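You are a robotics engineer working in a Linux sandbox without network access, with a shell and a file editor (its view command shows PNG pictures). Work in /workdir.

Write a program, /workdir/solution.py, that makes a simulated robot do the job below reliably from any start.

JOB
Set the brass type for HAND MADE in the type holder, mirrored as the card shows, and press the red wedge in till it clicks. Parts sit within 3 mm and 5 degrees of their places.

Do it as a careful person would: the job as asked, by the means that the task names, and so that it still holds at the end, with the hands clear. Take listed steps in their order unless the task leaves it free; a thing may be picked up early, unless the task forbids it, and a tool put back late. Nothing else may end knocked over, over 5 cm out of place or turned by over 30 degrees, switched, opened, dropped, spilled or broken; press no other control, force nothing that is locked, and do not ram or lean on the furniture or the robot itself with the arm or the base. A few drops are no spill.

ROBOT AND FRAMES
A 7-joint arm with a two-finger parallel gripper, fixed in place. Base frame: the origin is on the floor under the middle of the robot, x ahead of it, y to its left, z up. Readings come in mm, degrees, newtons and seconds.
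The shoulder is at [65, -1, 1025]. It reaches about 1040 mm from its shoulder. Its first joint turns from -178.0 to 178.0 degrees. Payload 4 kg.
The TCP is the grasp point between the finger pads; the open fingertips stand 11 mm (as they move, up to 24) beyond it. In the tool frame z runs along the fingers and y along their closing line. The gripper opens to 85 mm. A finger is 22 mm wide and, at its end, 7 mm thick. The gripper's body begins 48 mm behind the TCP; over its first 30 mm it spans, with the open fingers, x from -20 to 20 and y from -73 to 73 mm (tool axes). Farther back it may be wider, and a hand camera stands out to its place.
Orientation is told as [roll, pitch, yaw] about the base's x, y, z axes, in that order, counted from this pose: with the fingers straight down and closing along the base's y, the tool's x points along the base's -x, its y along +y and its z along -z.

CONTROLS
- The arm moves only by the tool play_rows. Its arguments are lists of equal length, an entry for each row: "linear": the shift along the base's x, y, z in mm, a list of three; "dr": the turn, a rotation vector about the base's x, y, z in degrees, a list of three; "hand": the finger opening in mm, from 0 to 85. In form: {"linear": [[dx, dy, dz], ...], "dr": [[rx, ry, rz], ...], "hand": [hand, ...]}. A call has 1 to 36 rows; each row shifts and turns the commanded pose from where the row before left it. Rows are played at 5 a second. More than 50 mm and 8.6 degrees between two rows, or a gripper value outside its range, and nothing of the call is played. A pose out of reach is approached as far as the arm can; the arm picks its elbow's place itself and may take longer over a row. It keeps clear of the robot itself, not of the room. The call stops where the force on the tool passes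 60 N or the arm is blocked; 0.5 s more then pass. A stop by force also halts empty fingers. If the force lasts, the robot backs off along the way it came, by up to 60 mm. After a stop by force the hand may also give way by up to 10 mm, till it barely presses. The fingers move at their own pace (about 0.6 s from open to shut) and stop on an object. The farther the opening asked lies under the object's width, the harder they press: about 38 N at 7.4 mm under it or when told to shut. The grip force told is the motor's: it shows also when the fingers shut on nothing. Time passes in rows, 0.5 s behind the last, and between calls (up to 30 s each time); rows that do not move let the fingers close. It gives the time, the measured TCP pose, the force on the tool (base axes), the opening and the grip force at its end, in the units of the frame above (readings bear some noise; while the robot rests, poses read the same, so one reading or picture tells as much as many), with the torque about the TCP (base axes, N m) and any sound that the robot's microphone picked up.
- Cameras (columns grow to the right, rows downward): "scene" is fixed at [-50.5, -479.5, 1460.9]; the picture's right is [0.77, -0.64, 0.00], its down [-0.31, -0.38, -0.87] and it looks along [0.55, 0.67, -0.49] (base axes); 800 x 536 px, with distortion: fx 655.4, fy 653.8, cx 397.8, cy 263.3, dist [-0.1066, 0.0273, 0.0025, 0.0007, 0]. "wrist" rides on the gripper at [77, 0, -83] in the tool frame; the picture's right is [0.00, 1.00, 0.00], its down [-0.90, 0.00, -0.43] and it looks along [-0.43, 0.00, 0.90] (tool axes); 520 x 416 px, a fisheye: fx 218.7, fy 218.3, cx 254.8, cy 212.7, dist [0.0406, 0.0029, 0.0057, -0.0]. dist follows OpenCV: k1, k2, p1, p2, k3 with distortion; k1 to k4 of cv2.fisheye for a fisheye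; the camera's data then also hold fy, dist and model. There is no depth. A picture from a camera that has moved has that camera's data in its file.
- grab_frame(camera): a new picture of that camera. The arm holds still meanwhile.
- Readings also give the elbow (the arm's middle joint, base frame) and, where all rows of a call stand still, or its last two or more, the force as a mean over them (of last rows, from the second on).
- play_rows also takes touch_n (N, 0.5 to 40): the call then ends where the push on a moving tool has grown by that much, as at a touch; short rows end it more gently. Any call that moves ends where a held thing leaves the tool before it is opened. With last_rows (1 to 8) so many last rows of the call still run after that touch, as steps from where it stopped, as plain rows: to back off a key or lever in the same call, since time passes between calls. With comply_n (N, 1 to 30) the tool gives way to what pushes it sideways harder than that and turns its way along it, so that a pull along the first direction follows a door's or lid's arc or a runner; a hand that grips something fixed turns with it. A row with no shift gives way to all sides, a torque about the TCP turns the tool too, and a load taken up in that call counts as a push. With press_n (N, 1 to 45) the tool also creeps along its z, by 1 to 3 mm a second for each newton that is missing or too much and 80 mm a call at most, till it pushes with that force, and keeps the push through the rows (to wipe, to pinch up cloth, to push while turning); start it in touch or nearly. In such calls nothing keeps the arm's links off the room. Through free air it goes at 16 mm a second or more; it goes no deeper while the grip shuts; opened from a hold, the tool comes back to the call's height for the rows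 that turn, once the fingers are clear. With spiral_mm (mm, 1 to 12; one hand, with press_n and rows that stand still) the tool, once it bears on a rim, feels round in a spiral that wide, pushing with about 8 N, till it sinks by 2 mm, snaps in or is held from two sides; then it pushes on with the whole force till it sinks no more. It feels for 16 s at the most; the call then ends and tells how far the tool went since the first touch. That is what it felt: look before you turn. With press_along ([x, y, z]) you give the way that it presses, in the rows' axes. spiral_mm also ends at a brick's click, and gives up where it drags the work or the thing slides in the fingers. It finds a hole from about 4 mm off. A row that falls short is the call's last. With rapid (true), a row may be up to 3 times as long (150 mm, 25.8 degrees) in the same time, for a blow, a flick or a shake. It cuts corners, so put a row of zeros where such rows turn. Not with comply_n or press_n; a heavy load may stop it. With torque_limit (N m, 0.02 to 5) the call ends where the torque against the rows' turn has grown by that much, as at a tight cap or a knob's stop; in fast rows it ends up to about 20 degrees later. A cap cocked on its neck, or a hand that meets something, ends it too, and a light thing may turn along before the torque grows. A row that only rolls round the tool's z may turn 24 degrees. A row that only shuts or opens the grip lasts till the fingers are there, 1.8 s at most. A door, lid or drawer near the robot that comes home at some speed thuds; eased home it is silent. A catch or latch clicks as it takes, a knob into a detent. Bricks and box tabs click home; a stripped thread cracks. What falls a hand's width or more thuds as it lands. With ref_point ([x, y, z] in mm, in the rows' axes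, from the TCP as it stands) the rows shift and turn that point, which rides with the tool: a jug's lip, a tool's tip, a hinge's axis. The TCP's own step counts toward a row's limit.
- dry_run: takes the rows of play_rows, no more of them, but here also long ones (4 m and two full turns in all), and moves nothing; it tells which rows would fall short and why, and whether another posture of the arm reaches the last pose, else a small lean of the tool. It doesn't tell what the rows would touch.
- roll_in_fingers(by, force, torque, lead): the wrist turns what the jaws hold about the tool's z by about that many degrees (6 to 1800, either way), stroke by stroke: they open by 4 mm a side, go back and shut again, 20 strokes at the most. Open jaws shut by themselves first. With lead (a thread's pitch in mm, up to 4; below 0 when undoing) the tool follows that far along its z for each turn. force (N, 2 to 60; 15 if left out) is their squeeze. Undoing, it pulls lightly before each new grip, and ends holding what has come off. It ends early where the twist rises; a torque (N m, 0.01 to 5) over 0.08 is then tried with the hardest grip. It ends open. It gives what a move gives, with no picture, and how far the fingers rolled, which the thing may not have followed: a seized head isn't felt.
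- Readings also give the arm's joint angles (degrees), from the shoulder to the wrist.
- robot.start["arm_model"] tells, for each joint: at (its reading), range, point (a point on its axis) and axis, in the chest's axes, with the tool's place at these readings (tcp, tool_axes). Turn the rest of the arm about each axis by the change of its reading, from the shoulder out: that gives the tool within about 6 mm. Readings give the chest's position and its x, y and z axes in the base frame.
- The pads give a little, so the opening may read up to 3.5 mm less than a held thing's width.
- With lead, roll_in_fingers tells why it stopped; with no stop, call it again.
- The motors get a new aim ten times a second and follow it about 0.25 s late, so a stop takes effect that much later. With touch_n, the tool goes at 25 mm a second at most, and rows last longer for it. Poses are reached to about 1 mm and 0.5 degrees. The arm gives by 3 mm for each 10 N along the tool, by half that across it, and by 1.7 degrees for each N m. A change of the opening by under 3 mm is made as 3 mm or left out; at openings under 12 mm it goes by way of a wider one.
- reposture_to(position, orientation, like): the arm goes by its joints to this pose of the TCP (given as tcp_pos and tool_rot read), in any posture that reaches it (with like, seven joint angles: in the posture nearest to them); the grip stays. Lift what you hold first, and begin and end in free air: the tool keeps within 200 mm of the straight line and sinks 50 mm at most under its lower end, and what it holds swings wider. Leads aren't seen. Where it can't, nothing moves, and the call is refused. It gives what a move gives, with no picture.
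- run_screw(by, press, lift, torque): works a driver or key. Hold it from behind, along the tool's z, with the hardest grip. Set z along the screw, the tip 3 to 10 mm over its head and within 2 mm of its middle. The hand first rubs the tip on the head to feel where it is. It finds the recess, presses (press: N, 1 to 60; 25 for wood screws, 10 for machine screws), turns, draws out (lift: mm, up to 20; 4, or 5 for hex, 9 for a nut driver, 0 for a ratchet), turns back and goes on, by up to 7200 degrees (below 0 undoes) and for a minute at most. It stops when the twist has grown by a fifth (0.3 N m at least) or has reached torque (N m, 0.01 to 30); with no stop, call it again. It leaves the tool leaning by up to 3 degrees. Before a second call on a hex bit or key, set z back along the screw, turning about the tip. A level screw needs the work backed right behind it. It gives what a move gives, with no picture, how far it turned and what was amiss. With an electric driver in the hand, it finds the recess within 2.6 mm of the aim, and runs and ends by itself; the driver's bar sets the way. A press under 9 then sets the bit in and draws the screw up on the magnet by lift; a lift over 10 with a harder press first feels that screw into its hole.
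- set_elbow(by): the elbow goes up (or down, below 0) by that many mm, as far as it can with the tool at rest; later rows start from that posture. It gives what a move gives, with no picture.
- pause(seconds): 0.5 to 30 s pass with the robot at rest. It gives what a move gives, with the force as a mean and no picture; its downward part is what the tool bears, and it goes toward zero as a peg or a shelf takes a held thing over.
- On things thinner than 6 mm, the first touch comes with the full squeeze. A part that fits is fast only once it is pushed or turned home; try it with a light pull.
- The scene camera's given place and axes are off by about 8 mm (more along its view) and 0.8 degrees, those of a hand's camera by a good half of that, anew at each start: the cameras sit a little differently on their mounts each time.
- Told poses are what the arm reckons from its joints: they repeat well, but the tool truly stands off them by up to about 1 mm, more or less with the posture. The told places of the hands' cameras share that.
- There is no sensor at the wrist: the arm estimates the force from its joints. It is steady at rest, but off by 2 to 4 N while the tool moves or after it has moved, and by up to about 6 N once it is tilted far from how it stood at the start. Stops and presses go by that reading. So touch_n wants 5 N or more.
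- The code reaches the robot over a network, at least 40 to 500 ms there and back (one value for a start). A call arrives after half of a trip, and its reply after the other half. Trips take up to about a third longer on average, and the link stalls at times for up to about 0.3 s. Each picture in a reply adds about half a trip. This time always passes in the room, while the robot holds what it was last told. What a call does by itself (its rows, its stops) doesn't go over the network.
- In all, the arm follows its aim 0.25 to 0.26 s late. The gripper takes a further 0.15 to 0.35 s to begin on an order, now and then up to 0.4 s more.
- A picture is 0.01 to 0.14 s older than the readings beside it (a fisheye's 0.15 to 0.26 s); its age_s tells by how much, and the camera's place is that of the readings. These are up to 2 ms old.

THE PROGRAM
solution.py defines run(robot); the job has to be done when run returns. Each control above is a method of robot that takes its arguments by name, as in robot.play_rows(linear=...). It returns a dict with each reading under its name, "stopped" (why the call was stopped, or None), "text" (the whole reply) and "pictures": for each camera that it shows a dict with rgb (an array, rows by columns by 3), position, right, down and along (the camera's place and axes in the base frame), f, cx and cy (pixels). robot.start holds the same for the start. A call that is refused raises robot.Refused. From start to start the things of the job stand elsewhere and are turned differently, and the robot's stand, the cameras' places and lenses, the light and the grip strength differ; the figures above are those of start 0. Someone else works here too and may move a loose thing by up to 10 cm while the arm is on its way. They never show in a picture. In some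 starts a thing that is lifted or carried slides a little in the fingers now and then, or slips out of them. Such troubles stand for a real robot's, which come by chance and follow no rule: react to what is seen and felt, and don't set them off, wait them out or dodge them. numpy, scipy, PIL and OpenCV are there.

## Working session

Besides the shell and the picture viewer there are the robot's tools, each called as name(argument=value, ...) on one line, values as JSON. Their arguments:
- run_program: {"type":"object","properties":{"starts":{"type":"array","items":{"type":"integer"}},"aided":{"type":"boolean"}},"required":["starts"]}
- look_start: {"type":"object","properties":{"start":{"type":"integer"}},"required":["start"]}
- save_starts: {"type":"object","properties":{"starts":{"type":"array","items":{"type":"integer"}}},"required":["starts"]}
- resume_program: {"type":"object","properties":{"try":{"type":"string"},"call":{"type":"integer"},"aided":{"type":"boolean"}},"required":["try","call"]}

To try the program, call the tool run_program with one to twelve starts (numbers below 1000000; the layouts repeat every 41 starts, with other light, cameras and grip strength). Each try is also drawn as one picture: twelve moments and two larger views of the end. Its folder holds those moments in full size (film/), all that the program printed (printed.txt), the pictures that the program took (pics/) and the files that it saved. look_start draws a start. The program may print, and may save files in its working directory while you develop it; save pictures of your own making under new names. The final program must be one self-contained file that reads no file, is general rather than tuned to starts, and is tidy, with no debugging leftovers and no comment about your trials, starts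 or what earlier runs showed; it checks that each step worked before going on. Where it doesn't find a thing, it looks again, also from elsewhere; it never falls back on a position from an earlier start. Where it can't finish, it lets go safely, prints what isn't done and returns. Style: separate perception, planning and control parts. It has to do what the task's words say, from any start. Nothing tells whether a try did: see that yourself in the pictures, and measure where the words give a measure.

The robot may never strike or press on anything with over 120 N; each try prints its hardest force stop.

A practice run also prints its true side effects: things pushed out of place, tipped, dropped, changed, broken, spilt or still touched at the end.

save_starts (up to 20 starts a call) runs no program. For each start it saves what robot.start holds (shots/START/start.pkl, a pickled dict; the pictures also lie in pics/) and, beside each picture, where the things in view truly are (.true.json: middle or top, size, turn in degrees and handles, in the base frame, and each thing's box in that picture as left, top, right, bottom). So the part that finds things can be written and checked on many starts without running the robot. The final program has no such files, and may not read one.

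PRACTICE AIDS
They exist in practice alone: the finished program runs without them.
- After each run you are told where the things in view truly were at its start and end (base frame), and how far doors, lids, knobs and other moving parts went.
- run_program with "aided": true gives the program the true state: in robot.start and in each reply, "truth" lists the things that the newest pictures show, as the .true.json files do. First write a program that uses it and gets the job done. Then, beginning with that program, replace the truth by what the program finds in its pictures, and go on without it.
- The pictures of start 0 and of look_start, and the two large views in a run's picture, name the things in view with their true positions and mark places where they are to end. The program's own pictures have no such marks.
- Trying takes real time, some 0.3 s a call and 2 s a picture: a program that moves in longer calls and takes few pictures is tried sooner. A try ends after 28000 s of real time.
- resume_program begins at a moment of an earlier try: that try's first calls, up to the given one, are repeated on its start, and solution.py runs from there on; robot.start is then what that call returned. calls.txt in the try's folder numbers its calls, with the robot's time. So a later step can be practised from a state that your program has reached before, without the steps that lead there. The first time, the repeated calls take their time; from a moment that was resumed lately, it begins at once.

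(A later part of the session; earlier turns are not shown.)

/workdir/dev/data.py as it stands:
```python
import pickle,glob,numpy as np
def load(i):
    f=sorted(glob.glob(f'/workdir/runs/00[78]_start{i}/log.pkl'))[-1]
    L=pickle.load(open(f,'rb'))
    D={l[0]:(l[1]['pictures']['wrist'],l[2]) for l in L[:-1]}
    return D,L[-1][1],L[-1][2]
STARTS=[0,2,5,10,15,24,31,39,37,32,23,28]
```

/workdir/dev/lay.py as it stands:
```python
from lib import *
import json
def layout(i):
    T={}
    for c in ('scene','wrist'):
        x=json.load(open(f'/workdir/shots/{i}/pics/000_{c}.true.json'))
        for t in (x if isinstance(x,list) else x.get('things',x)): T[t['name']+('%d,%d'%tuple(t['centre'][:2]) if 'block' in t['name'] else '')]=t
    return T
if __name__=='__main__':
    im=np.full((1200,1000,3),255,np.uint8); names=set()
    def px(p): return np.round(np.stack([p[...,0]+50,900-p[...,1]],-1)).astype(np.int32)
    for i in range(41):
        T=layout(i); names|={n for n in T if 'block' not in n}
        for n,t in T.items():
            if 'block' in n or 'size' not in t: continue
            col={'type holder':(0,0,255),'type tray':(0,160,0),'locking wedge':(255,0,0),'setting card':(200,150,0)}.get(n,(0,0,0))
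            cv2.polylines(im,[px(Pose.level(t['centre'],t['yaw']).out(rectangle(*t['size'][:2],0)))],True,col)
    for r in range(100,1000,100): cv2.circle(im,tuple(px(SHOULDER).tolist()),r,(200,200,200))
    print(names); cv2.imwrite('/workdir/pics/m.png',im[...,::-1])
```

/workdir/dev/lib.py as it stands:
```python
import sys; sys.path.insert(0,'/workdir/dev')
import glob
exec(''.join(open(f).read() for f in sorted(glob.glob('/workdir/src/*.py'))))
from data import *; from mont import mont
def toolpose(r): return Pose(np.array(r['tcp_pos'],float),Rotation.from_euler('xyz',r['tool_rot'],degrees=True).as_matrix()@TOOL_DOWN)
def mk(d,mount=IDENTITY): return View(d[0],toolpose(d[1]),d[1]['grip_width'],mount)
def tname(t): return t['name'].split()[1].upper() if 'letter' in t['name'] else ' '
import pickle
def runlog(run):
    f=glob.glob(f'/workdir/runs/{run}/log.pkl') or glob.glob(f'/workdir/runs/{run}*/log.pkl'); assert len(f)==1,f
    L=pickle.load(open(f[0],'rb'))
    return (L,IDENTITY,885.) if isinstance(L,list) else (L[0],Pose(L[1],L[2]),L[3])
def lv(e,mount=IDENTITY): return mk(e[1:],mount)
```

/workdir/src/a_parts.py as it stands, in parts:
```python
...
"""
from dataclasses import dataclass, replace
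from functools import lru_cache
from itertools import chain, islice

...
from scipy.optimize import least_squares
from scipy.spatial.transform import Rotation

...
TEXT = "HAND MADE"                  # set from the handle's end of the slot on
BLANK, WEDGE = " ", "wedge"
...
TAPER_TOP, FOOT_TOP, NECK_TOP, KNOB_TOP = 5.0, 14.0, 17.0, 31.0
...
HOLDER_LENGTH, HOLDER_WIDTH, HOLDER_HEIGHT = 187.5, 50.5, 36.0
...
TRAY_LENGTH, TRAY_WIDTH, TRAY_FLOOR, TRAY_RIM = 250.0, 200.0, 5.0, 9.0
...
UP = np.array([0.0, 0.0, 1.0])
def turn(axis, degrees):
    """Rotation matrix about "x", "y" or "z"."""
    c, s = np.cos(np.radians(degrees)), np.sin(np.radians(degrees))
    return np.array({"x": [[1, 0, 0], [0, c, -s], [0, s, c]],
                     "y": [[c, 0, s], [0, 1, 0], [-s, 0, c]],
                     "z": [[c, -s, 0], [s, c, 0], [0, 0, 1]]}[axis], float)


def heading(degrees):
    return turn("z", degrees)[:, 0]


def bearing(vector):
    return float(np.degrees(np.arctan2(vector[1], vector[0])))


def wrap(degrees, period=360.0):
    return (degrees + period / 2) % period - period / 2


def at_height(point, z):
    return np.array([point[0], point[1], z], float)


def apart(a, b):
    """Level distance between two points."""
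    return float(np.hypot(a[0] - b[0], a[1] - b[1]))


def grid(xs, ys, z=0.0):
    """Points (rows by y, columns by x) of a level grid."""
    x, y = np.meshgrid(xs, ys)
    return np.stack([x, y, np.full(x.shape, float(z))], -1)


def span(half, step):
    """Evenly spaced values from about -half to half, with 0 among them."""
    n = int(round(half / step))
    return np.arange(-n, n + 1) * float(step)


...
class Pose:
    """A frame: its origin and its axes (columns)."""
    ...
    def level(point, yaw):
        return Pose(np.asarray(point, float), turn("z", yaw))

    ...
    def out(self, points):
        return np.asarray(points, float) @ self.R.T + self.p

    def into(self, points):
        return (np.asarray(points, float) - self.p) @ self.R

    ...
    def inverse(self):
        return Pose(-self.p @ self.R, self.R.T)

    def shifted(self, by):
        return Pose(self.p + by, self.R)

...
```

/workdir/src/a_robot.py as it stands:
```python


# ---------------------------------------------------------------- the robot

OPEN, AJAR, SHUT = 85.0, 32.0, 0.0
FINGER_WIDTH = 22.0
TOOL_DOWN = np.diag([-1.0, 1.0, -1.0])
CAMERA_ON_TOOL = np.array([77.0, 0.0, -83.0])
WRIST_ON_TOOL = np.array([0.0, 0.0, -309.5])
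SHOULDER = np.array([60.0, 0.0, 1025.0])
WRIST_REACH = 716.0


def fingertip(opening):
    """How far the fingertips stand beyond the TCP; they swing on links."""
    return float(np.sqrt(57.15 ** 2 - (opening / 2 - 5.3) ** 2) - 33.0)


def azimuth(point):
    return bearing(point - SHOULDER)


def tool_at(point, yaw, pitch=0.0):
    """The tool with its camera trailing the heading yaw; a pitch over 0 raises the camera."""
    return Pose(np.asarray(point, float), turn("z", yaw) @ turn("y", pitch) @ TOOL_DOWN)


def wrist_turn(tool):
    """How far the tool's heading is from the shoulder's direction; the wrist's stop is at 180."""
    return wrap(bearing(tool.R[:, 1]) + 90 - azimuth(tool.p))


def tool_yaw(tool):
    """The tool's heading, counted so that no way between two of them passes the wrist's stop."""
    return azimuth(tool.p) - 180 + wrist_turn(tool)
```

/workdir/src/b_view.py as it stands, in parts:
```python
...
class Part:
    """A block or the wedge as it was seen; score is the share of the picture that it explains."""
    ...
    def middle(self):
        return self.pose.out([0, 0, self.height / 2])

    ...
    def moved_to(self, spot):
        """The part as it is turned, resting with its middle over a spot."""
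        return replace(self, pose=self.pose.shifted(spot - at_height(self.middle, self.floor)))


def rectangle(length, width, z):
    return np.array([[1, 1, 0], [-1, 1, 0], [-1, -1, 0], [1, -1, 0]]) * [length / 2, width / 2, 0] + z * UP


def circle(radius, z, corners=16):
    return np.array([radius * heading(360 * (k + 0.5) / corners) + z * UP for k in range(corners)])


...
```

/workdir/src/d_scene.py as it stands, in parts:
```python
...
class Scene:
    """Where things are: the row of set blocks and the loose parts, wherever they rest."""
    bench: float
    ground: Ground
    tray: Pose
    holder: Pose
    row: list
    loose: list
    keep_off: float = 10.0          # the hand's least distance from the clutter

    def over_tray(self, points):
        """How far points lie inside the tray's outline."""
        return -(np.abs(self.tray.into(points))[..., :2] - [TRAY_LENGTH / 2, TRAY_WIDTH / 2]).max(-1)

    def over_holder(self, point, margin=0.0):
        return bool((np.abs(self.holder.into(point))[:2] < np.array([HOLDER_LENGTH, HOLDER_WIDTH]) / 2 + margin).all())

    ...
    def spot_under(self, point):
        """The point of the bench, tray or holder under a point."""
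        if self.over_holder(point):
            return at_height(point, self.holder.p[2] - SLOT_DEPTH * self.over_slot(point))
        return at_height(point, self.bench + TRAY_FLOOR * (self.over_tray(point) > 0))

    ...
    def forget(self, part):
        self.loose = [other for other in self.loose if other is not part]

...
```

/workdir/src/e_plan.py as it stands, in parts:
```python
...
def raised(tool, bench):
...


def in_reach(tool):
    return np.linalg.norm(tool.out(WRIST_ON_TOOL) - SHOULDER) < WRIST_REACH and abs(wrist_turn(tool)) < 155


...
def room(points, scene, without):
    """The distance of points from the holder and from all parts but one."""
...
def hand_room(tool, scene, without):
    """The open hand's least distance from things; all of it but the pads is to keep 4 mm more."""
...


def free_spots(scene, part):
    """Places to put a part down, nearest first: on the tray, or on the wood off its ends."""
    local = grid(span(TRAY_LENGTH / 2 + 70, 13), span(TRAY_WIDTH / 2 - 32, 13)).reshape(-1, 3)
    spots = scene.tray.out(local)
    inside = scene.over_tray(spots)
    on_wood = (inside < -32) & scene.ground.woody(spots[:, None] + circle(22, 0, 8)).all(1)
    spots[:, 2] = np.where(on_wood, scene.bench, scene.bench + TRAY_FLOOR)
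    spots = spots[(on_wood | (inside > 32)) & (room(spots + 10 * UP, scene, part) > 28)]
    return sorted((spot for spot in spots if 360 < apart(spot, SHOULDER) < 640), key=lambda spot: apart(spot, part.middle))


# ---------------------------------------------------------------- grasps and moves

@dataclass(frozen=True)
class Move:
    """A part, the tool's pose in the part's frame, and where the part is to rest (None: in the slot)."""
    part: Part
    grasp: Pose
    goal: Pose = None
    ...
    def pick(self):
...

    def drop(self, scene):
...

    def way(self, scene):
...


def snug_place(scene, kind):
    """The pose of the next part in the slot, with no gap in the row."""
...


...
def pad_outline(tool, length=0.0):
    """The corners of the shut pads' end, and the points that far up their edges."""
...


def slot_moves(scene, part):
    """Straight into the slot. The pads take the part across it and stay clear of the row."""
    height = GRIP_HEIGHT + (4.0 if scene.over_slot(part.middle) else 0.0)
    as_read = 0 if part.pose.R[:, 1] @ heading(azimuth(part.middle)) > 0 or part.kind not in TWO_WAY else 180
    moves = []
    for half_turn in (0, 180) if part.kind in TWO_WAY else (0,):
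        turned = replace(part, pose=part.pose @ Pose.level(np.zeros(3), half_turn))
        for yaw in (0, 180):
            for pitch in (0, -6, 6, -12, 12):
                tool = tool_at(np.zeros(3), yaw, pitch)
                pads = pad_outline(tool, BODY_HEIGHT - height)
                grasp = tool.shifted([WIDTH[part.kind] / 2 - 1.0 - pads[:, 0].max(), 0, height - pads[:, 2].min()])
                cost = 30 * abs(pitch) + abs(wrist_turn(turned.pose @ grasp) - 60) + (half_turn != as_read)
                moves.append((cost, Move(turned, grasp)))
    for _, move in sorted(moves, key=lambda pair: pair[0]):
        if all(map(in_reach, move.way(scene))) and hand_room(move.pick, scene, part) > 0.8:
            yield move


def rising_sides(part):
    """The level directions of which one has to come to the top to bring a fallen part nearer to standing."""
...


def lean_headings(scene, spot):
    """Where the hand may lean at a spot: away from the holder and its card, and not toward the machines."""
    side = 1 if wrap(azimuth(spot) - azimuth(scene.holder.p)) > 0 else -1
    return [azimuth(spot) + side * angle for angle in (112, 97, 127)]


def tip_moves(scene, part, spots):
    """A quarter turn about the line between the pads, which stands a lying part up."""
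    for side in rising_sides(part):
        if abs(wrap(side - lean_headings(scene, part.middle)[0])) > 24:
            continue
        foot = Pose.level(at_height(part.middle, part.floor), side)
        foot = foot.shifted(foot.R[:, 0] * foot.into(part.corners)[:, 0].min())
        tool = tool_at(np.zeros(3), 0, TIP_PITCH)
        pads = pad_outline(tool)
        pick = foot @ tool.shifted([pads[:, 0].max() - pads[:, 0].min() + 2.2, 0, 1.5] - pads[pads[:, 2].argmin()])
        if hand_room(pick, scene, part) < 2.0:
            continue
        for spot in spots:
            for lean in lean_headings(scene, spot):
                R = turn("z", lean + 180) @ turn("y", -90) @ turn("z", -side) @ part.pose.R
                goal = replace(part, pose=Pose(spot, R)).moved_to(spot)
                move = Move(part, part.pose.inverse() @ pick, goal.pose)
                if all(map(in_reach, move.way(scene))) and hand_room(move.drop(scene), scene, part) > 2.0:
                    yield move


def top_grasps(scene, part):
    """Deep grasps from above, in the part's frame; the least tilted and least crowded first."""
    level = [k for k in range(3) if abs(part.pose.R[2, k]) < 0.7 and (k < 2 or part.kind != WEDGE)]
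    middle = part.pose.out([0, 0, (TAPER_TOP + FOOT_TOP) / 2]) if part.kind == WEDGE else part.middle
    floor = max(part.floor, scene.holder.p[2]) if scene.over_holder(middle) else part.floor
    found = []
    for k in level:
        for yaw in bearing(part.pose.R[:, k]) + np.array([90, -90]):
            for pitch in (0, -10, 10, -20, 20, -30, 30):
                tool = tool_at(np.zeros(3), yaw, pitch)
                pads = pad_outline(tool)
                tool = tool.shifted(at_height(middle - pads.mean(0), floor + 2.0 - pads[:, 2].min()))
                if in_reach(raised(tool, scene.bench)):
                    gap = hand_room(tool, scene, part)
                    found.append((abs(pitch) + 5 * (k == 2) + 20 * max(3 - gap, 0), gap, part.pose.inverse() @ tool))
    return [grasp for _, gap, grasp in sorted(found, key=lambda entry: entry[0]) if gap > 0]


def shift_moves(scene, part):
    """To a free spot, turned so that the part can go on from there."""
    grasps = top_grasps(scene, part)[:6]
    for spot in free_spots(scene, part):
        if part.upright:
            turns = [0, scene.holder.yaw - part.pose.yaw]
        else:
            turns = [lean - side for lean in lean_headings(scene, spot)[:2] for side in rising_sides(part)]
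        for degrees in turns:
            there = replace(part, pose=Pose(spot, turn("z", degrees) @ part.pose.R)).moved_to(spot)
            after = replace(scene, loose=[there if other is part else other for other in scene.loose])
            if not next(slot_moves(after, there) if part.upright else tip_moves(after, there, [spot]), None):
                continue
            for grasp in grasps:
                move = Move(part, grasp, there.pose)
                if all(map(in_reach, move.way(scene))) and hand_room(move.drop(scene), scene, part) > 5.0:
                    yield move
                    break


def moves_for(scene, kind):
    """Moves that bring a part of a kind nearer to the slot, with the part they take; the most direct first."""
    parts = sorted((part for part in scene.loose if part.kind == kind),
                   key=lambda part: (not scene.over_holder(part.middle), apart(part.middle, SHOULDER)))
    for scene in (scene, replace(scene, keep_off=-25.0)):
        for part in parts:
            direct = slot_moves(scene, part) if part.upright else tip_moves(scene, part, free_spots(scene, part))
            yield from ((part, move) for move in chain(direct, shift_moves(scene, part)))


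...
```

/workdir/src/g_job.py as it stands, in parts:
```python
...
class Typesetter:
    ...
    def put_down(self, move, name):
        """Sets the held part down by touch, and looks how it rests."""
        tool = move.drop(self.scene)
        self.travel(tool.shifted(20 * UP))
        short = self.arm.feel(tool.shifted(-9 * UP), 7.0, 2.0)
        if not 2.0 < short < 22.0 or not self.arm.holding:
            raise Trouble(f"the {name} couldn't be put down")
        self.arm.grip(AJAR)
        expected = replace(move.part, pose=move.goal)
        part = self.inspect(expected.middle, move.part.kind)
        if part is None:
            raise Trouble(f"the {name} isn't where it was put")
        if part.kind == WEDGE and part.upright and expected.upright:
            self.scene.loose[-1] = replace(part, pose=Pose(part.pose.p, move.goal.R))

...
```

run_program(starts=[11,31,37,23], aided=true)

```text
start 11: the program ran to its end; ended at 513 s after 282 calls; force stops 0; side effects: none; picture: runs/018_start11/film.png
truly, at the start (base frame, mm): type holder middle [522.0, 279.0, 903.0], turned -70.0 degrees; letter h type block middle [297.0, 509.0, 902.0], turned -47.0 degrees; letter a type block middle [185.0, 556.0, 902.0], turned 134.0 degrees; letter n type block middle [306.0, 586.0, 902.0], turned -54.0 degrees; letter d type block middle [289.0, 431.0, 902.0], turned -48.0 degrees; blank type block middle [228.0, 592.0, 900.0], turned -45.0 degrees; letter m type block middle [375.0, 503.0, 902.0], turned -53.0 degrees; letter a type block middle [263.0, 550.0, 902.0], turned -46.0 degrees; letter d type block middle [271.0, 628.0, 902.0], turned 127.0 degrees; letter e type block middle [254.0, 473.0, 902.0], turned 38.0 degrees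; locking wedge middle [386.0, 625.0, 893.0], turned 150.0 degrees; letter l type block middle [332.0, 467.0, 902.0], turned 132.0 degrees; letter t type block middle [220.0, 515.0, 902.0], turned -53.0 degrees; letter k type block middle [340.0, 545.0, 902.0], turned -46.0 degrees; type tray middle [280.0, 530.0, 889.0], turned -50.0 degrees; setting card middle [634.0, 394.0, 945.0], turned -45.0 degrees
truly, at the end (base frame, mm): type holder middle [522.0, 279.0, 903.0], turned -70.0 degrees; letter h type block middle [527.0, 266.0, 923.0], turned -70.0 degrees; letter a type block middle [522.0, 280.0, 923.0], turned -70.0 degrees; letter n type block middle [517.0, 295.0, 923.0], turned -70.0 degrees; letter d type block middle [511.0, 309.0, 923.0], turned -70.0 degrees; blank type block middle [507.0, 321.0, 921.0], turned -70.0 degrees; letter m type block middle [502.0, 335.0, 923.0], turned -70.0 degrees; letter a type block middle [497.0, 351.0, 923.0], turned -70.0 degrees; letter d type block middle [491.0, 366.0, 923.0], turned -70.0 degrees; letter e type block middle [486.0, 379.0, 923.0], turned -70.0 degrees; locking wedge middle [386.0, 625.0, 893.0], turned 150.0 degrees; letter l type block middle [332.0, 467.0, 902.0], turned 132.0 degrees; letter k type block middle [340.0, 545.0, 902.0], turned -46.0 degrees; type tray middle [280.0, 530.0, 889.0], turned -50.0 degrees; letter t type block middle [220.0, 515.0, 902.0], turned -53.0 degrees; wooden edge slicker middle [476.0, 694.0, 897.0], turned -43.0 degrees
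truly, parts that move: gauge lift key slides from 0 (shut) to 16 (open) mm: -0 at the start, -0 to -0 on the way, -0 at the end; gauge foot slides from 0 (shut) to 16 (open) mm: -0 at the start, -0 to -0 on the way, -0 at the end; burnisher switch turns from 0 (shut) to 50 (open) degrees: -0 at the start, -0 to -0 on the way, -0 at the end
[c172] Setback: there is no way to take the wedge.
[c199] Setback: there is no way to take the wedge.
[c226] Setback: there is no way to take the wedge.
[c253] Setback: there is no way to take the wedge.
[c280] Setback: there is no way to take the wedge.
[c281] Not finished: of 'HAND MADE', 'HAND MADE' is set; the wedge is not locked.

start 31: the program ran to its end; ended at 474 s after 242 calls; force stops 0; side effects: none; picture: runs/018_start31/film.png
truly, at the start (base frame, mm): type holder middle [417.0, 361.0, 903.0], turned 127.0 degrees; letter h type block middle [213.0, 597.0, 902.0], turned -37.0 degrees; letter a type block middle [94.0, 622.0, 902.0], turned 144.0 degrees; letter n type block middle [207.0, 674.0, 902.0], turned -44.0 degrees; letter d type block middle [219.0, 519.0, 902.0], turned -38.0 degrees; blank type block middle [129.0, 665.0, 900.0], turned -35.0 degrees; letter m type block middle [290.0, 605.0, 902.0], turned -43.0 degrees; letter a type block middle [171.0, 631.0, 902.0], turned -36.0 degrees; letter d type block middle [165.0, 709.0, 902.0], turned 137.0 degrees; letter e type block middle [177.0, 553.0, 902.0], turned 48.0 degrees; locking wedge middle [270.0, 394.0, 893.0], turned -91.0 degrees; letter l type block middle [254.0, 562.0, 902.0], turned 142.0 degrees; letter t type block middle [135.0, 588.0, 902.0], turned -43.0 degrees; setting card middle [517.0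, 448.0, 945.0], turned -46.0 degrees; type tray middle [192.0, 614.0, 889.0], turned -40.0 degrees
truly, at the end (base frame, mm): type holder middle [417.0, 361.0, 903.0], turned 127.0 degrees; letter h type block middle [409.0, 373.0, 923.0], turned 127.0 degrees; letter a type block middle [418.0, 360.0, 923.0], turned 127.0 degrees; letter n type block middle [427.0, 348.0, 923.0], turned 127.0 degrees; letter d type block middle [436.0, 336.0, 923.0], turned 127.0 degrees; blank type block middle [444.0, 326.0, 921.0], turned -53.0 degrees; letter m type block middle [453.0, 314.0, 923.0], turned 127.0 degrees; letter a type block middle [463.0, 301.0, 923.0], turned 127.0 degrees; letter d type block middle [472.0, 288.0, 923.0], turned 127.0 degrees; letter e type block middle [482.0, 276.0, 923.0], turned 127.0 degrees; locking wedge middle [491.0, 264.0, 927.0], turned -53.0 degrees; setting card middle [517.0, 448.0, 945.0], turned -46.0 degrees; letter l type block middle [254.0, 562.0, 902.0], turned 142.0 degrees
truly, parts that move: burnisher switch turns from 0 (shut) to 50 (open) degrees: -0 at the start, -0 to -0 on the way, -0 at the end; burnishing wheel turns from 0 (shut) to 360 (open) degrees: 0 at the start, 0 to 0 on the way, 0 at the end; gauge lift key slides from 0 (shut) to 16 (open) mm: -0 at the start, -0 to -0 on the way, -0 at the end; hot stamping press ram slides from 0 (shut) to 65 (open) mm: -0 at the start, -0 to -0 on the way, -0 at the end; gauge foot slides from 0 (shut) to 16 (open) mm: -0 at the start, -0 to -0 on the way, -0 at the end
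[c241] The type is set and the wedge has clicked in.

start 37: the program ran to its end; ended at 425 s after 279 calls; force stops 0; side effects: none; picture: runs/018_start37/film.png
truly, at the start (base frame, mm): type holder middle [452.0, 262.0, 903.0], turned -41.0 degrees; letter h type block middle [240.0, 486.0, 902.0], turned -35.0 degrees; letter a type block middle [120.0, 509.0, 902.0], turned 146.0 degrees; letter n type block middle [232.0, 564.0, 902.0], turned -42.0 degrees; letter d type block middle [247.0, 409.0, 902.0], turned -36.0 degrees; blank type block middle [155.0, 553.0, 900.0], turned -33.0 degrees; letter m type block middle [317.0, 497.0, 902.0], turned -41.0 degrees; letter a type block middle [197.0, 520.0, 902.0], turned -34.0 degrees; letter d type block middle [190.0, 597.0, 902.0], turned 139.0 degrees; letter e type block middle [205.0, 442.0, 902.0], turned 50.0 degrees; locking wedge middle [356.0, 246.0, 893.0], turned -179.0 degrees; letter t type block middle [163.0, 476.0, 902.0], turned -41.0 degrees; type tray middle [219.0, 503.0, 889.0], turned -38.0 degrees; letter l type block middle [282.0, 453.0, 902.0], turned 144.0 degrees; letter k type block middle [274.0, 530.0, 902.0], turned -34.0 degrees
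truly, at the end (base frame, mm): type holder middle [452.0, 262.0, 903.0], turned -41.0 degrees; letter h type block middle [463.0, 252.0, 923.0], turned -41.0 degrees; letter a type block middle [451.0, 263.0, 923.0], turned -41.0 degrees; letter n type block middle [439.0, 273.0, 923.0], turned -41.0 degrees; letter d type block middle [428.0, 283.0, 923.0], turned -41.0 degrees; blank type block middle [418.0, 291.0, 921.0], turned -41.0 degrees; letter m type block middle [407.0, 301.0, 923.0], turned -41.0 degrees; letter a type block middle [264.0, 412.0, 898.0], turned 71.0 degrees; letter d type block middle [190.0, 597.0, 902.0], turned 139.0 degrees; letter e type block middle [205.0, 442.0, 902.0], turned 50.0 degrees; locking wedge middle [356.0, 246.0, 893.0], turned -179.0 degrees; letter l type block middle [282.0, 453.0, 902.0], turned 144.0 degrees; letter t type block middle [163.0, 476.0, 902.0], turned -41.0 degrees; setting card middle [563.0, 323.0, 945.0], turned -45.0 degrees; type tray middle [219.0, 503.0, 889.0], turned -38.0 degrees
truly, parts that move: gauge lift key slides from 0 (shut) to 16 (open) mm: -0 at the start, -0 to -0 on the way, -0 at the end; burnisher switch turns from 0 (shut) to 50 (open) degrees: -0 at the start, -0 to -0 on the way, -0 at the end; gauge foot slides from 0 (shut) to 16 (open) mm: -0 at the start, -0 to -0 on the way, -0 at the end; burnishing wheel turns from 0 (shut) to 360 (open) degrees: 0 at the start, 0 to 0 on the way, 0 at the end; hot stamping press ram slides from 0 (shut) to 65 (open) mm: -0 at the start, -0 to -0 on the way, -0 at the end
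[c136] Setback: the arm stopped in row 12: the held thing left the tool; the commanded pose is now the measured one.
[c184] Setback: there is no way to take the letter A.
[c217] Setback: there is no way to take the letter A.
[c244] Setback: no letter A was found.
[c277] Setback: there is no way to take the letter A.
[c278] Not finished: of 'HAND MADE', 'HAND M' is set; the wedge is not locked.

start 23: the program ran to its end; ended at 391 s after 229 calls; force stops 0; side effects: none; picture: runs/018_start23/film.png
truly, at the start (base frame, mm): type holder middle [597.0, 263.0, 903.0], turned -54.0 degrees; letter h type block middle [362.0, 534.0, 902.0], turned -31.0 degrees; letter a type block middle [241.0, 548.0, 902.0], turned 150.0 degrees; letter n type block middle [348.0, 611.0, 902.0], turned -38.0 degrees; letter d type block middle [375.0, 457.0, 902.0], turned -32.0 degrees; blank type block middle [272.0, 594.0, 900.0], turned -29.0 degrees; letter m type block middle [438.0, 550.0, 902.0], turned -37.0 degrees; letter a type block middle [317.0, 564.0, 902.0], turned -30.0 degrees; letter d type block middle [304.0, 641.0, 902.0], turned 143.0 degrees; letter e type block middle [330.0, 488.0, 902.0], turned 54.0 degrees; locking wedge middle [426.0, 383.0, 893.0], turned -143.0 degrees
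truly, at the end (base frame, mm): type holder middle [597.0, 263.0, 903.0], turned -54.0 degrees; letter h type block middle [606.0, 252.0, 923.0], turned -54.0 degrees; letter a type block middle [596.0, 264.0, 923.0], turned -54.0 degrees; letter n type block middle [587.0, 277.0, 923.0], turned -54.0 degrees; letter d type block middle [578.0, 289.0, 923.0], turned -54.0 degrees; blank type block middle [570.0, 299.0, 921.0], turned -54.0 degrees; letter m type block middle [562.0, 311.0, 923.0], turned -54.0 degrees; letter a type block middle [552.0, 325.0, 923.0], turned -54.0 degrees; letter d type block middle [543.0, 337.0, 923.0], turned -54.0 degrees; letter e type block middle [534.0, 349.0, 923.0], turned -53.0 degrees; locking wedge middle [525.0, 361.0, 927.0], turned 126.0 degrees; letter l type block middle [407.0, 504.0, 902.0], turned 148.0 degrees; setting card middle [669.0, 359.0, 945.0], turned -45.0 degrees; letter t type block middle [286.0, 518.0, 902.0], turned -37.0 degrees; type tray middle [339.0, 549.0, 889.0], turned -34.0 degrees; letter k type block middle [393.0, 580.0, 902.0], turned -30.0 degrees
truly, parts that move: gauge lift key slides from 0 (shut) to 16 (open) mm: -0 at the start, -0 to -0 on the way, -0 at the end; hot stamping press ram slides from 0 (shut) to 65 (open) mm: -0 at the start, -0 to -0 on the way, -0 at the end; gauge foot slides from 0 (shut) to 16 (open) mm: -0 at the start, -0 to -0 on the way, -0 at the end; burnisher switch turns from 0 (shut) to 50 (open) degrees: -0 at the start, -0 to -0 on the way, -0 at the end; burnishing wheel turns from 0 (shut) to 360 (open) degrees: 0 at the start, 0 to 0 on the way, 0 at the end
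[c228] The type is set and the wedge has clicked in.
```

```bash
cd /workdir && grep -E '^# (inspect|take_stock)' runs/018_start11/trace.txt | cut -c1-130 | head -4; grep -E "^(16[6-9]|17[0-2]) " runs/018_start11/trace.txt | cut -c1-330; echo; grep -E '^# (inspect|PRINT)' runs/018_start37/trace.txt | cut -c1-130; grep -E "^(135|136|18[0-4]) " runs/018_start37/trace.txt | cut -c1-330; python dev/an.py 018
```

```text
# inspect (array([379., 626., 895.]), 'wedge', "'wedge' [386.3 625.  893.2] z[-0.9  0.5  0. ] yaw150.1 fl885.2 s0.92")
# take_stock (0, "' ' [229.6 591.6 900.2] z[0. 0. 1.] yaw135.3 fl890.2 s0.93; 'A' [186.4 556.3 901.7] z[0. 0. 1.] yaw134.1 fl890.2
# inspect (array([379., 627., 895.]), 'wedge', "'wedge' [386.3 624.9 893.2] z[-0.9  0.5  0. ] yaw149.9 fl885.2 s0.91")
# take_stock (9, "'T' [220.8 514.7 901.7] z[0. 0. 1.] yaw-53.2 fl890.2 s0.91; 'K' [341.2 543.9 901.7] z[0. 0. 1.] yaw-46.6 fl890.2
166 picture 45 look<set_in_slot<advance
167 play_rows go<set_in_slot<advance n5 d[-18.4  53.7   0.1] r[ 0.  0. -0.] h0 {} | clock: 317.7; tcp_pos: [484.1, 387.9, 977.0]; tool_rot: [0.1, 0.1, -70.2]; ft_force: [2.7, -1.1, 0.0]; moment: [0.28, 0.59, 0.02]; grip_width: 16.8; grip_force: 30.0; joint angles: [32.1, 41.2, -21.8, 61.9, 14.4, 79.2, 58.3]
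168 play_rows feel<w<set_in_slot<advance n11 d[ -0.   -0.1 -30.9] r[ 0.  0. -0.] h0 {'touch_n': 11.0} | clock: 320.7; tcp_pos: [483.9, 387.6, 946.5]; tool_rot: [0.1, 0.1, -70.2]; ft_force: [-0.1, 0.9, 2.3]; moment: [-0.13, 0.21, 0.02]; grip_width: 16.8; grip_force: 30.0; joint angles: [31.8, 42.3, -21.5, 65.5, 14.9, 74.6, 57.6]
169 play_rows push<set_in_slot<advance n5 d[ 1.8 -5.2  0.3] r[0. 0. 0.] h0 {} | clock: 322.5; tcp_pos: [485.5, 383.2, 946.6]; tool_rot: [0.1, 0.1, -70.2]; ft_force: [0.2, 1.9, 0.7]; mean force: [0.31, 1.91, 0.63]; moment: [-0.31, 0.41, 0.08]; grip_width: 16.8; grip_force: 30.0; joint angles: [31.3, 42.0, -21.6, 66.1, 14.8, 74.3,
170 play_rows grip<set_in_slot<advance n3 d[0. 0. 0.] r[0. 0. 0.] h32 {} | clock: 324.3; tcp_pos: [485.5, 383.2, 946.6]; tool_rot: [0.1, 0.1, -70.2]; ft_force: [0.5, 1.5, 1.0]; mean force: [0.48, 1.65, 0.95]; moment: [-0.3, 0.43, 0.08]; grip_width: 32.1; grip_force: 0.2; joint angles: [31.3, 42.0, -21.6, 66.1, 14.8, 74.3, 58.0]
171 play_rows go<travel<look_from<set_in_slot n6 d[ 27.  -75.8  30.7] r[ 0.  0. -0.] h32 {} | clock: 326.3; tcp_pos: [512.6, 307.0, 977.9]; tool_rot: [0.1, 0.1, -70.3]; ft_force: [0.6, 0.6, 0.9]; mean force: [0.92, 0.7, 0.49]; moment: [-0.22, 0.35, 0.04]; grip_width: 32.1; grip_force: 0.2; joint angles: [22.3, 37.2, -22.3, 69.2,
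172 picture 46 look<look_from<set_in_slot<advance

# inspect (array([346., 249., 895.]), 'wedge', "'wedge' [355.7 246.4 893.1] z[-1.  0.  0.] yaw178.8 fl885.1 s0.88")
# PRINT Setback: the arm stopped in row 12: the held thing left the tool; the commanded pose is now the measured one.
# inspect (array([283., 371., 895.]), 'A', "'A' [297.3 366.6 893.1] z[0.5 0.9 0. ] yaw-117.3 fl885.1 s0.84")
# inspect (array([349., 247., 895.]), 'wedge', "'wedge' [355.6 246.1 893.1] z[-1.  0.  0.] yaw178.6 fl885.1 s0.87")
# inspect (array([264., 414., 898.]), 'A', "'A' [264.2 412.4 898.1] z[ 0.9 -0.3  0. ] yaw161.2 fl890.1 s0.89")
# PRINT Setback: there is no way to take the letter A.
# inspect (array([262., 412., 900.]), 'A', "'A' [264.2 412.5 898.1] z[ 0.9 -0.3  0. ] yaw161.2 fl890.1 s0.90")
# inspect (array([348., 252., 895.]), 'wedge', "'wedge' [355.8 246.3 893.1] z[-1.  0.  0.] yaw178.3 fl885.1 s0.88")
# PRINT Setback: there is no way to take the letter A.
# inspect (array([347., 247., 895.]), 'wedge', "'wedge' [355.7 246.3 893.1] z[-1.  0.  0.] yaw178.2 fl885.1 s0.87")
# PRINT Setback: no letter A was found.
# inspect (array([263., 412., 900.]), 'A', "'A' [264.3 412.5 898.1] z[ 0.9 -0.3  0. ] yaw161.4 fl890.1 s0.90")
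# inspect (array([347., 249., 895.]), 'wedge', "'wedge' [355.7 246.2 893.1] z[-1.  0.  0.] yaw178.3 fl885.1 s0.87")
# PRINT Setback: there is no way to take the letter A.
# PRINT Not finished: of 'HAND MADE', 'HAND M' is set; the wedge is not locked.
135 play_rows grip<pick<w<advance n3 d[0. 0. 0.] r[0. 0. 0.] h0 {} | clock: 221.7; tcp_pos: [193.2, 521.8, 922.0]; tool_rot: [-0.1, 0.0, -33.3]; ft_force: [0.5, 0.3, 1.7]; mean force: [0.36, 0.36, 1.69]; moment: [-0.11, -0.04, 0.04]; grip_width: 16.9; grip_force: 38.7; joint angles: [57.6, 41.3, -33.4, 76.5, 22.9, 68.9, 54.1]
136 play_rows go<travel<set_in_slot<advance n17 d[ 213.9 -220.2   55.4] r[ 0.  0. -8.] h0 {} | clock: 224.7; tcp_pos: [348.6, 361.3, 977.4]; tool_rot: [0.2, 0.2, -38.9]; ft_force: [-0.4, -0.9, 0.1]; moment: [0.04, -0.07, -0.1]; grip_width: 0.0; grip_force: 31.5; joint angles: [28.5, 28.3, -35.0, 87.9, 16.8, 68.9, 74.9]; stopped 
180 picture 56 look<look_from<inspect<w<put_down
181 play_rows go<travel<look_from<inspect n6 d[-79.1 -52.7  -0.2] r[0. 0. 0.] h32 {} | clock: 288.2; tcp_pos: [175.3, 340.1, 976.8]; tool_rot: [-0.2, 0.1, -116.1]; ft_force: [-0.3, -0.9, 1.3]; mean force: [-0.59, -1.1, 0.93]; moment: [0.19, -0.07, -0.02]; grip_width: 32.0; grip_force: 0.0; joint angles: [58.0, 12.2, -15.5, 107.0
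182 picture 57 look<look_from<inspect<w<put_down
183 play_rows go<travel<look_from<inspect n6 d[ 85.4 -41.5   0.1] r[0. 0. 0.] h32 {} | clock: 290.1; tcp_pos: [261.0, 299.3, 977.4]; tool_rot: [-0.2, 0.1, -116.1]; ft_force: [-1.5, -1.2, 0.5]; mean force: [-0.97, -1.4, 0.73]; moment: [0.14, -0.2, -0.09]; grip_width: 32.0; grip_force: 0.0; joint angles: [46.3, 12.0, -11.3, 106.7,
184 picture 58 look<look_from<inspect<w<put_down
== 018_start11 bench 885.2
  card gap [(48, 168), (49, 156), (49, 159)]
== 018_start23 bench 885.2
  card gap [(31, 28), (40, 211), (40, 212)]
== 018_start31 bench 885.9
  card gap [(38, 122), (39, 117), (55, 28)]
== 018_start37 bench 885.1
  card gap [(42, 117), (43, 28), (49, 122)]
```

```bash
cd /workdir && cat > dev/plan.py <<'E'
from lib import *
from lay import layout
import time
LOCAL=[]
T0=layout(0); tr=T0['type tray']; P0=Pose.level(at_height(tr['centre'],890),tr['yaw'])
for n,t in T0.items():
    if 'block' in n: LOCAL.append((tname(t),P0.inverse()@Pose.level(at_height(t['centre'],890),t['yaw'])))
assert len(LOCAL)==12
class FakeGround:
    def __init__(s,card): s.card=card
    def woody(s,p): return s.from_clutter(p)>5
    def from_clutter(s,p):
        q=s.card.into(p); a=np.abs(q[...,0])-180; b=-52-q[...,1]
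        return np.minimum(np.where((a>0)&(b>0),np.hypot(a,b),np.maximum(a,b)),45-q[...,1])
def scene_of(i):
    T=layout(i); h=T['type holder']; H=Pose.level(at_height(np.array(h['centre'])-53.5*heading(h['yaw']),921),h['yaw'])
    t=[t for n,t in T.items() if n.startswith('letter h')][0]
    tray=Pose.level(at_height(t['centre'],890),t['yaw'])@[p for k,p in LOCAL if k=='H'][0].inverse()
    c=T.get('setting card'); yaw=-45 if azimuth(tray.p)>55 else -90
    card=Pose.level(c['centre'],c['yaw']) if c else Pose.level(H.p+135*heading(yaw+90)+30*heading(yaw),yaw)
    while FakeGround(card).from_clutter(tray.out(rectangle(250,200,0))).min()<0: card=card.shifted(5*heading(yaw+90))
    loose=[Part(k,tray@p) for k,p in LOCAL]
    w=T.get('locking wedge'); sc=Scene(885.,FakeGround(card),tray,H,[],loose)
    if w: sc.loose.append(Part(WEDGE,Pose(np.zeros(3),turn('z',w['yaw'])@turn('y',90))).moved_to(at_height(w['centre'],885)))
    return sc
def solve(sc,kind,rng,verbose=False):
    for n in range(1,8):
        t=time.time(); r=next(moves_for(sc,kind),None); TIMES.append(time.time()-t)
        if r is None: return None
        part,move=r; sc.forget(part)
        if verbose: print('  ',kind,part.middle.round(),'->',None if move.goal is None else move.goal.p.round(),'pitch',round(np.degrees(np.arcsin(move.pick.R[2,0]))),'wt',round(wrist_turn(move.pick)),round(wrist_turn(move.drop(sc))))
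        if move.goal is None: sc.row.append(Part(kind,snug_place(sc,kind))); return n
        q=replace(move.part,pose=move.goal); own=Pose(q.pose.p-q.middle,q.pose.R)
        sc.loose.append(replace(q,pose=Pose.level(q.middle+[*rng.normal(0,1,2),0],rng.normal(0,1.5))@own))
    return 99
TIMES=[]
def fall(sc,kind,rng):
    part=next(moves_for(sc,kind))[0]; sc.forget(part)
    faces=[turn("y", 90), turn("y", -90), turn("x", 90), turn("x", -90), turn("x", 180),np.eye(3)]
    for _ in range(999):
        p=part.middle+(snug_place(sc,kind).p-part.middle)*rng.random()+rng.normal(0,20,3)
        q=Part(kind,Pose(p,turn('z',rng.uniform(0,360))@faces[rng.integers(6)])).moved_to(sc.spot_under(p))
        if sc.over_holder(p): continue
        if room(q.corners,sc,None).min()>1 and room(q.middle[None],sc,None).min()>10 and abs(sc.over_tray(p))>12: break
    sc.loose=[o for o in sc.loose if o.kind!=kind or rng.random()<0]+[q]; return q
if __name__=='__main__':
    rng=np.random.default_rng(1)
    if sys.argv[1]=='plain':
        for i in map(int,sys.argv[2:] or range(41)):
            sc=scene_of(i); print(i,[solve(sc,k,rng,len(sys.argv)>2) for k in list(TEXT)+[WEDGE]],flush=True)
    else:
        for seed in range(int(sys.argv[2]),int(sys.argv[3])):
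            rng=np.random.default_rng(seed); sc=scene_of(seed%41); n=rng.integers(10); K=list(TEXT)+[WEDGE]
            for k in K[:n]:
                p=min((p for p in sc.loose if p.kind==k),key=lambda p:apart(p.middle,SHOULDER)); sc.forget(p); sc.row.append(Part(k,snug_place(sc,k)))
            try: q=fall(sc,K[n],rng)
            except (StopIteration,TypeError): print(seed,'nofirst'); continue
            gap=room(q.corners,sc,q).min(); r=solve(sc,K[n],rng,len(sys.argv)>4)
            print(f'{seed}:{r}' if r and r<6 else f'\n{seed} FAIL {r} stage {n} {q.middle.round()} z{q.pose.R[:,2].round(1)} gap {gap:.0f}\n',end=' ',flush=True)
    print('times',np.percentile(TIMES,[50,90,100]).round(2))
E
python dev/plan.py plain | grep -E 'None|99|times'; timeout 400 python dev/plan.py fall 0 60
```

```text
11 [1, 1, 1, 1, 1, 1, 1, 1, 1, None]
times [0.   0.01 0.71]
0:3 1:3 2:3 3:2 4:3 5:1 6:5 7:3 8:1 9:1 10:1 11:4 12:3 13:3 14:5 15:5 16:3 17:1 18:3 19:4 20:3 21:5 22:3 
23 FAIL None stage 0 [517. 306. 896.] z[-0. -0. -1.] gap 5
 24:3 25:4 26:5 
27 FAIL None stage 0 [459. 401. 896.] z[-0. -0. -1.] gap 20
 28:5 29:3 
30 FAIL None stage 1 [237. 593. 902.] z[-0.  0. -1.] gap 28
 31:5 32:3 33:3 
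34 FAIL None stage 0 [639. 287. 892.] z[ 0.2 -1.   0. ] gap 3
 
35 FAIL None stage 1 [309. 482. 898.] z[ 0. -1.  0.] gap 1
 36:3 37:5 
38 FAIL None stage 2 [266. 456. 898.] z[ 0.2 -1.   0. ] gap 4
 39:3 40:3 41:2 
42 FAIL None stage 0 [356. 380. 896.] z[-0. -0. -1.] gap 25
 43:3 44:3 45:2 46:1 
47 FAIL None stage 0 [464. 232. 896.] z[ 0.  0. -1.] gap 14
 48:3 
49 FAIL None stage 0 [336. 458. 894.] z[-0.1  1.   0. ] gap 43
 50:3 
51 FAIL None stage 3 [195. 446. 896.] z[ 0. -0. -1.] gap 4
 52 nofirst
53:3 
54 FAIL 6 stage 3 [319. 403. 902.] z[-0. -0. -1.] gap 53
 55:3 56:5 
57 FAIL None stage 0 [315. 459. 896.] z[ 0. -0. -1.] gap 28
 58:3 59:3 times [0.   0.13 0.44]
```

```bash
cd /workdir && python - <<'E'
p='src/e_plan.py'; s=open(p).read()
s=s.replace('''    return np.linalg.norm(tool.out(WRIST_ON_TOOL) - SHOULDER) < WRIST_REACH and abs(wrist_turn(tool)) < 155
''','''    return WRIST_NEAREST < np.linalg.norm(tool.out(WRIST_ON_TOOL) - SHOULDER) < WRIST_REACH and abs(wrist_turn(tool)) < 155
''')
a=s.index('def free_spots'); b=s.index('# ---------------------------------------------------------------- grasps and moves')
s=s[:a]+'''def free_spots(scene, part):
    """Places to put a part down, on the tray or on wood that is surely the bench; the handiest first."""
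    borne = [scene.tray.out(rectangle(TRAY_LENGTH, TRAY_WIDTH, 0)), scene.tray.out(rectangle(TRAY_LENGTH + 170, 110, 0)),
             scene.holder.out(rectangle(HOLDER_LENGTH, HOLDER_WIDTH, 0)), part.middle + circle(12, 0)]
    spots = scene.tray.out(grid(span(520, 13), span(260, 13)).reshape(-1, 3))
    spots = spots[Delaunay(np.vstack(borne)[:, :2]).find_simplex(spots[:, :2]) >= 0]
    inside = scene.over_tray(spots)
    on_wood = (inside < -28) & (scene.ground.from_clutter(spots) > 40)
    spots[:, 2] = np.where(on_wood, scene.bench, scene.bench + TRAY_FLOOR)
    spots = spots[(on_wood | (inside > 32)) & (room(spots + 10 * UP, scene, part) > 28)]

    def cost(spot):
        return apart(spot, part.middle) + 150 * (scene.over_tray(spot) < 0) + 4 * max(apart(spot, SHOULDER) - 630, 0)

    return sorted((spot for spot in spots if 330 < apart(spot, SHOULDER) < 720), key=cost)


'''+s[b:]
a=s.index('def lean_headings'); b=s.index('def tip_moves')
s=s[:a]+'''def lean_headings(scene, spot):
    """Where the hand may lean at a spot: along the bench and a little toward the robot, best away from the holder."""
    side = 1 if wrap(azimuth(spot) - azimuth(scene.holder.p)) > 0 else -1
    return [azimuth(spot) + side * angle for angle in (112, 135, -112, -135)]


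'''+s[b:]
s=s.replace('''def tip_moves(scene, part, spots):''','''def tip_moves(scene, part, spots, spare=0.0):''')
s=s.replace('''        if abs(wrap(side - lean_headings(scene, part.middle)[0])) > 24:
''','''        if not 92 < abs(wrap(side - azimuth(part.middle))) < 150:
''')
s=s.replace("if hand_room(pick, scene, part) < 2.0:","if not in_reach(raised(pick, scene.bench)) or hand_room(pick, scene, part) < 2.0 + spare:")
s=s.replace("hand_room(move.drop(scene), scene, part) > 2.0:","hand_room(move.drop(scene), scene, part) > 2.0 + spare:")
s=s.replace("def slot_moves(scene, part):","def slot_moves(scene, part, spare=0.0):").replace("hand_room(move.pick, scene, part) > 0.8:","hand_room(move.pick, scene, part) > 0.8 + spare:")
a=s.index('def top_grasps'); b=s.index('def moves_for')
s=s[:a]+'''def top_grasps(scene, part):
    """Deep grasps from above, in the part's frame; the least tilted and least crowded first."""
    level = [k for k in range(3) if abs(part.pose.R[2, k]) < 0.7 and (k < 2 or part.kind != WEDGE)]
    middle = part.pose.out([0, 0, (TAPER_TOP + FOOT_TOP) / 2]) if part.kind == WEDGE else part.middle
    floor = max(part.floor, scene.holder.p[2] - 0.7) if scene.over_holder(middle) else part.floor
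    found = []
    for k, side, pitch, roll in product(level, (90, -90), (0, -10, 10, -20, 20, -30, 30), (0, -9, 9, -18, 18)):
        tool = tool_at(np.zeros(3), bearing(part.pose.R[:, k]) + side, pitch)
        tool = Pose(tool.p, Rotation.from_rotvec(heading(bearing(part.pose.R[:, k]) + side) * roll, degrees=True).as_matrix() @ tool.R)
        pads = pad_outline(tool)
        lowest = pads[:, 2].min() - (AJAR / 2 + 7.5) * abs(tool.R[2, 1])
        tool = tool.shifted(at_height(middle - pads.mean(0), floor + 2.0 - lowest))
        for aside in (0, -6, 6) if roll == 0 else (0,):
            grasp = tool.shifted(aside * np.cross(tool.R[:, 1], UP))
            if in_reach(raised(grasp, scene.bench)):
                gap = hand_room(grasp, scene, part)
                cost = abs(pitch) + 4 * abs(roll) + 3 * abs(aside) + 5 * (k == 2) + 20 * max(3 - gap, 0)
                found.append((cost, gap, part.pose.inverse() @ grasp))
    return [grasp for _, gap, grasp in sorted(found, key=lambda entry: entry[0]) if gap > -0.5]


def shift_moves(scene, part):
    """To a free spot, turned so that the part can go on from there."""
    grasps = top_grasps(scene, part)[:12]
    for spot in free_spots(scene, part) if grasps else []:
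        if any(kind == part.kind and apart(spot, used) < 10 for kind, used in scene.used_spots):
            continue
        if part.upright:
            turns = [0, scene.holder.yaw - part.pose.yaw]
        else:
            turns = [lean - side for lean in lean_headings(scene, spot) for side in rising_sides(part)]
        for degrees in turns:
            there = replace(part, pose=Pose(spot, turn("z", degrees) @ part.pose.R)).moved_to(spot)
            after = replace(scene, loose=[there if other is part else other for other in scene.loose])
            if not next(slot_moves(after, there, 2.5) if part.upright else tip_moves(after, there, [spot], 2.5), None):
                continue
            for grasp in grasps:
                move = Move(part, grasp, there.pose)
                if all(map(in_reach, move.way(scene))) and hand_room(move.drop(scene), scene, part) > 4.0:
                    yield move
                    break


'''+s[b:]
open(p,'w').write(s)
p='src/a_parts.py'; s=open(p).read()
s=s.replace("from itertools import chain, islice","from itertools import chain, islice, product").replace("from scipy.spatial.transform","from scipy.spatial import Delaunay\nfrom scipy.spatial.transform").replace("import dataclass, replace","import dataclass, field, replace")
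open(p,'w').write(s)
p='src/a_robot.py'; s=open(p).read()
s=s.replace("WRIST_REACH = 716.0","WRIST_NEAREST, WRIST_REACH = 310.0, 716.0")
open(p,'w').write(s)
p='src/d_scene.py'; s=open(p).read()
s=s.replace("    keep_off: float","    used_spots: list = field(default_factory=list)  # (kind, spot) where parts were shifted to\n    keep_off: float")
open(p,'w').write(s)
p='src/g_job.py'; s=open(p).read()
s=s.replace('''        expected = replace(move.part, pose=move.goal)
''','''        expected = replace(move.part, pose=move.goal)
        self.scene.used_spots.append((expected.kind, expected.middle))
''')
open(p,'w').write(s)
p='dev/plan.py'; s=open(p).read()
s=s.replace("q=replace(move.part,pose=move.goal);","q=replace(move.part,pose=move.goal); sc.used_spots.append((kind,q.middle));")
s=s.replace("        if sc.over_holder(p): continue\n","        if sc.over_holder(p):\n            q=q.moved_to(at_height(p,921 if not any(apart(p,o.middle)<17 for o in sc.row) else 934)); break\n")
open(p,'w').write(s)
E
python dev/plan.py plain | grep -E 'None|99|times|[4-7]'; timeout 500 python dev/plan.py fall 0 120
```

```text
4 [1, 1, 1, 1, 1, 1, 1, 1, 1, 3]
5 [1, 1, 1, 1, 1, 1, 1, 2, 1, 3]
6 [1, 1, 1, 1, 1, 1, 1, 1, 1, 3]
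7 [1, 1, 1, 1, 1, 1, 1, 1, 1, 3]
14 [1, 1, 1, 1, 1, 2, 1, 1, 1, 3]
15 [1, 1, 1, 1, 1, 1, 1, 1, 1, 3]
16 [1, 1, 1, 1, 1, 1, 1, 1, 1, 3]
17 [1, 1, 1, 1, 1, 1, 1, 1, 1, 3]
24 [1, 1, 1, 1, 1, 1, 1, 1, 1, 3]
25 [1, 1, 1, 1, 1, 1, 1, 1, 1, 3]
26 [1, 1, 1, 1, 1, 1, 1, 1, 1, 3]
27 [1, 1, 1, 1, 1, 1, 1, 1, 1, 3]
34 [1, 1, 1, 1, 1, 1, 1, 1, 1, 3]
35 [1, 1, 1, 1, 1, 1, 1, 1, 1, 3]
36 [1, 1, 1, 1, 1, 1, 1, 1, 1, 3]
37 [1, 1, 1, 1, 1, 1, 1, 1, 1, 3]
40 [1, 1, 1, 1, 1, 1, 1, 1, 1, 3]
times [0.   0.05 0.35]
0:3 1:3 2:3 3:3 4:3 5:1 6:1 7:3 8:3 9:1 10:1 11:3 12:2 13:1 14:5 15:5 16:3 17:1 18:3 19:2 20:3 21:5 22:3 
23 FAIL None stage 0 [517. 306. 896.] z[-0. -0. -1.] gap 5
 24:3 25:3 26:5 
27 FAIL None stage 0 [459. 401. 896.] z[-0. -0. -1.] gap 20
 28:1 29:3 30:2 31:5 32:3 33:3 
34 FAIL None stage 0 [639. 287. 892.] z[ 0.2 -1.   0. ] gap 3
 35:3 36:3 37:5 38:3 39:3 40:4 41:2 
42 FAIL None stage 0 [356. 380. 896.] z[-0. -0. -1.] gap 25
 43:3 44:3 45:5 46:1 
47 FAIL None stage 0 [464. 232. 896.] z[ 0.  0. -1.] gap 14
 48:3 49:2 50:5 51:3 52:3 53:3 54:3 55:5 56:5 
57 FAIL None stage 0 [315. 459. 896.] z[ 0. -0. -1.] gap 28
 58:3 59:4 60:3 61:3 62:3 63:2 64:1 65:3 66:2 67:3 68:2 
69 FAIL None stage 0 [465. 315. 930.] z[0.9 0.4 0. ] gap 0
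 70:3 71:3 72:1 73:2 74:1 75:3 76:5 77:4 78:3 79:1 80:5 
81 FAIL None stage 0 [226. 414. 898.] z[-0.  1.  0.] gap 5
 82:2 83:3 84:3 85:2 86:3 87:3 88:3 89:3 90:3 91:2 92:3 93:1 
94 FAIL None stage 0 [503. -22. 928.] z[ 0.1 -1.   0. ] gap 0
 95:3 96:5 97:5 98:1 
99 FAIL None stage 9 [384. 277. 894.] z[ 0.4 -0.9  0. ] gap 9
 100:1 101:1 102:4 103:3 104:1 105:5 106:2 107:3 108:1 109:2 110:2 111:3 112:3 113:3 114:5 115:3 116:3 117:1 118:3 119:1 times [0.01 0.19 1.7 ]
```

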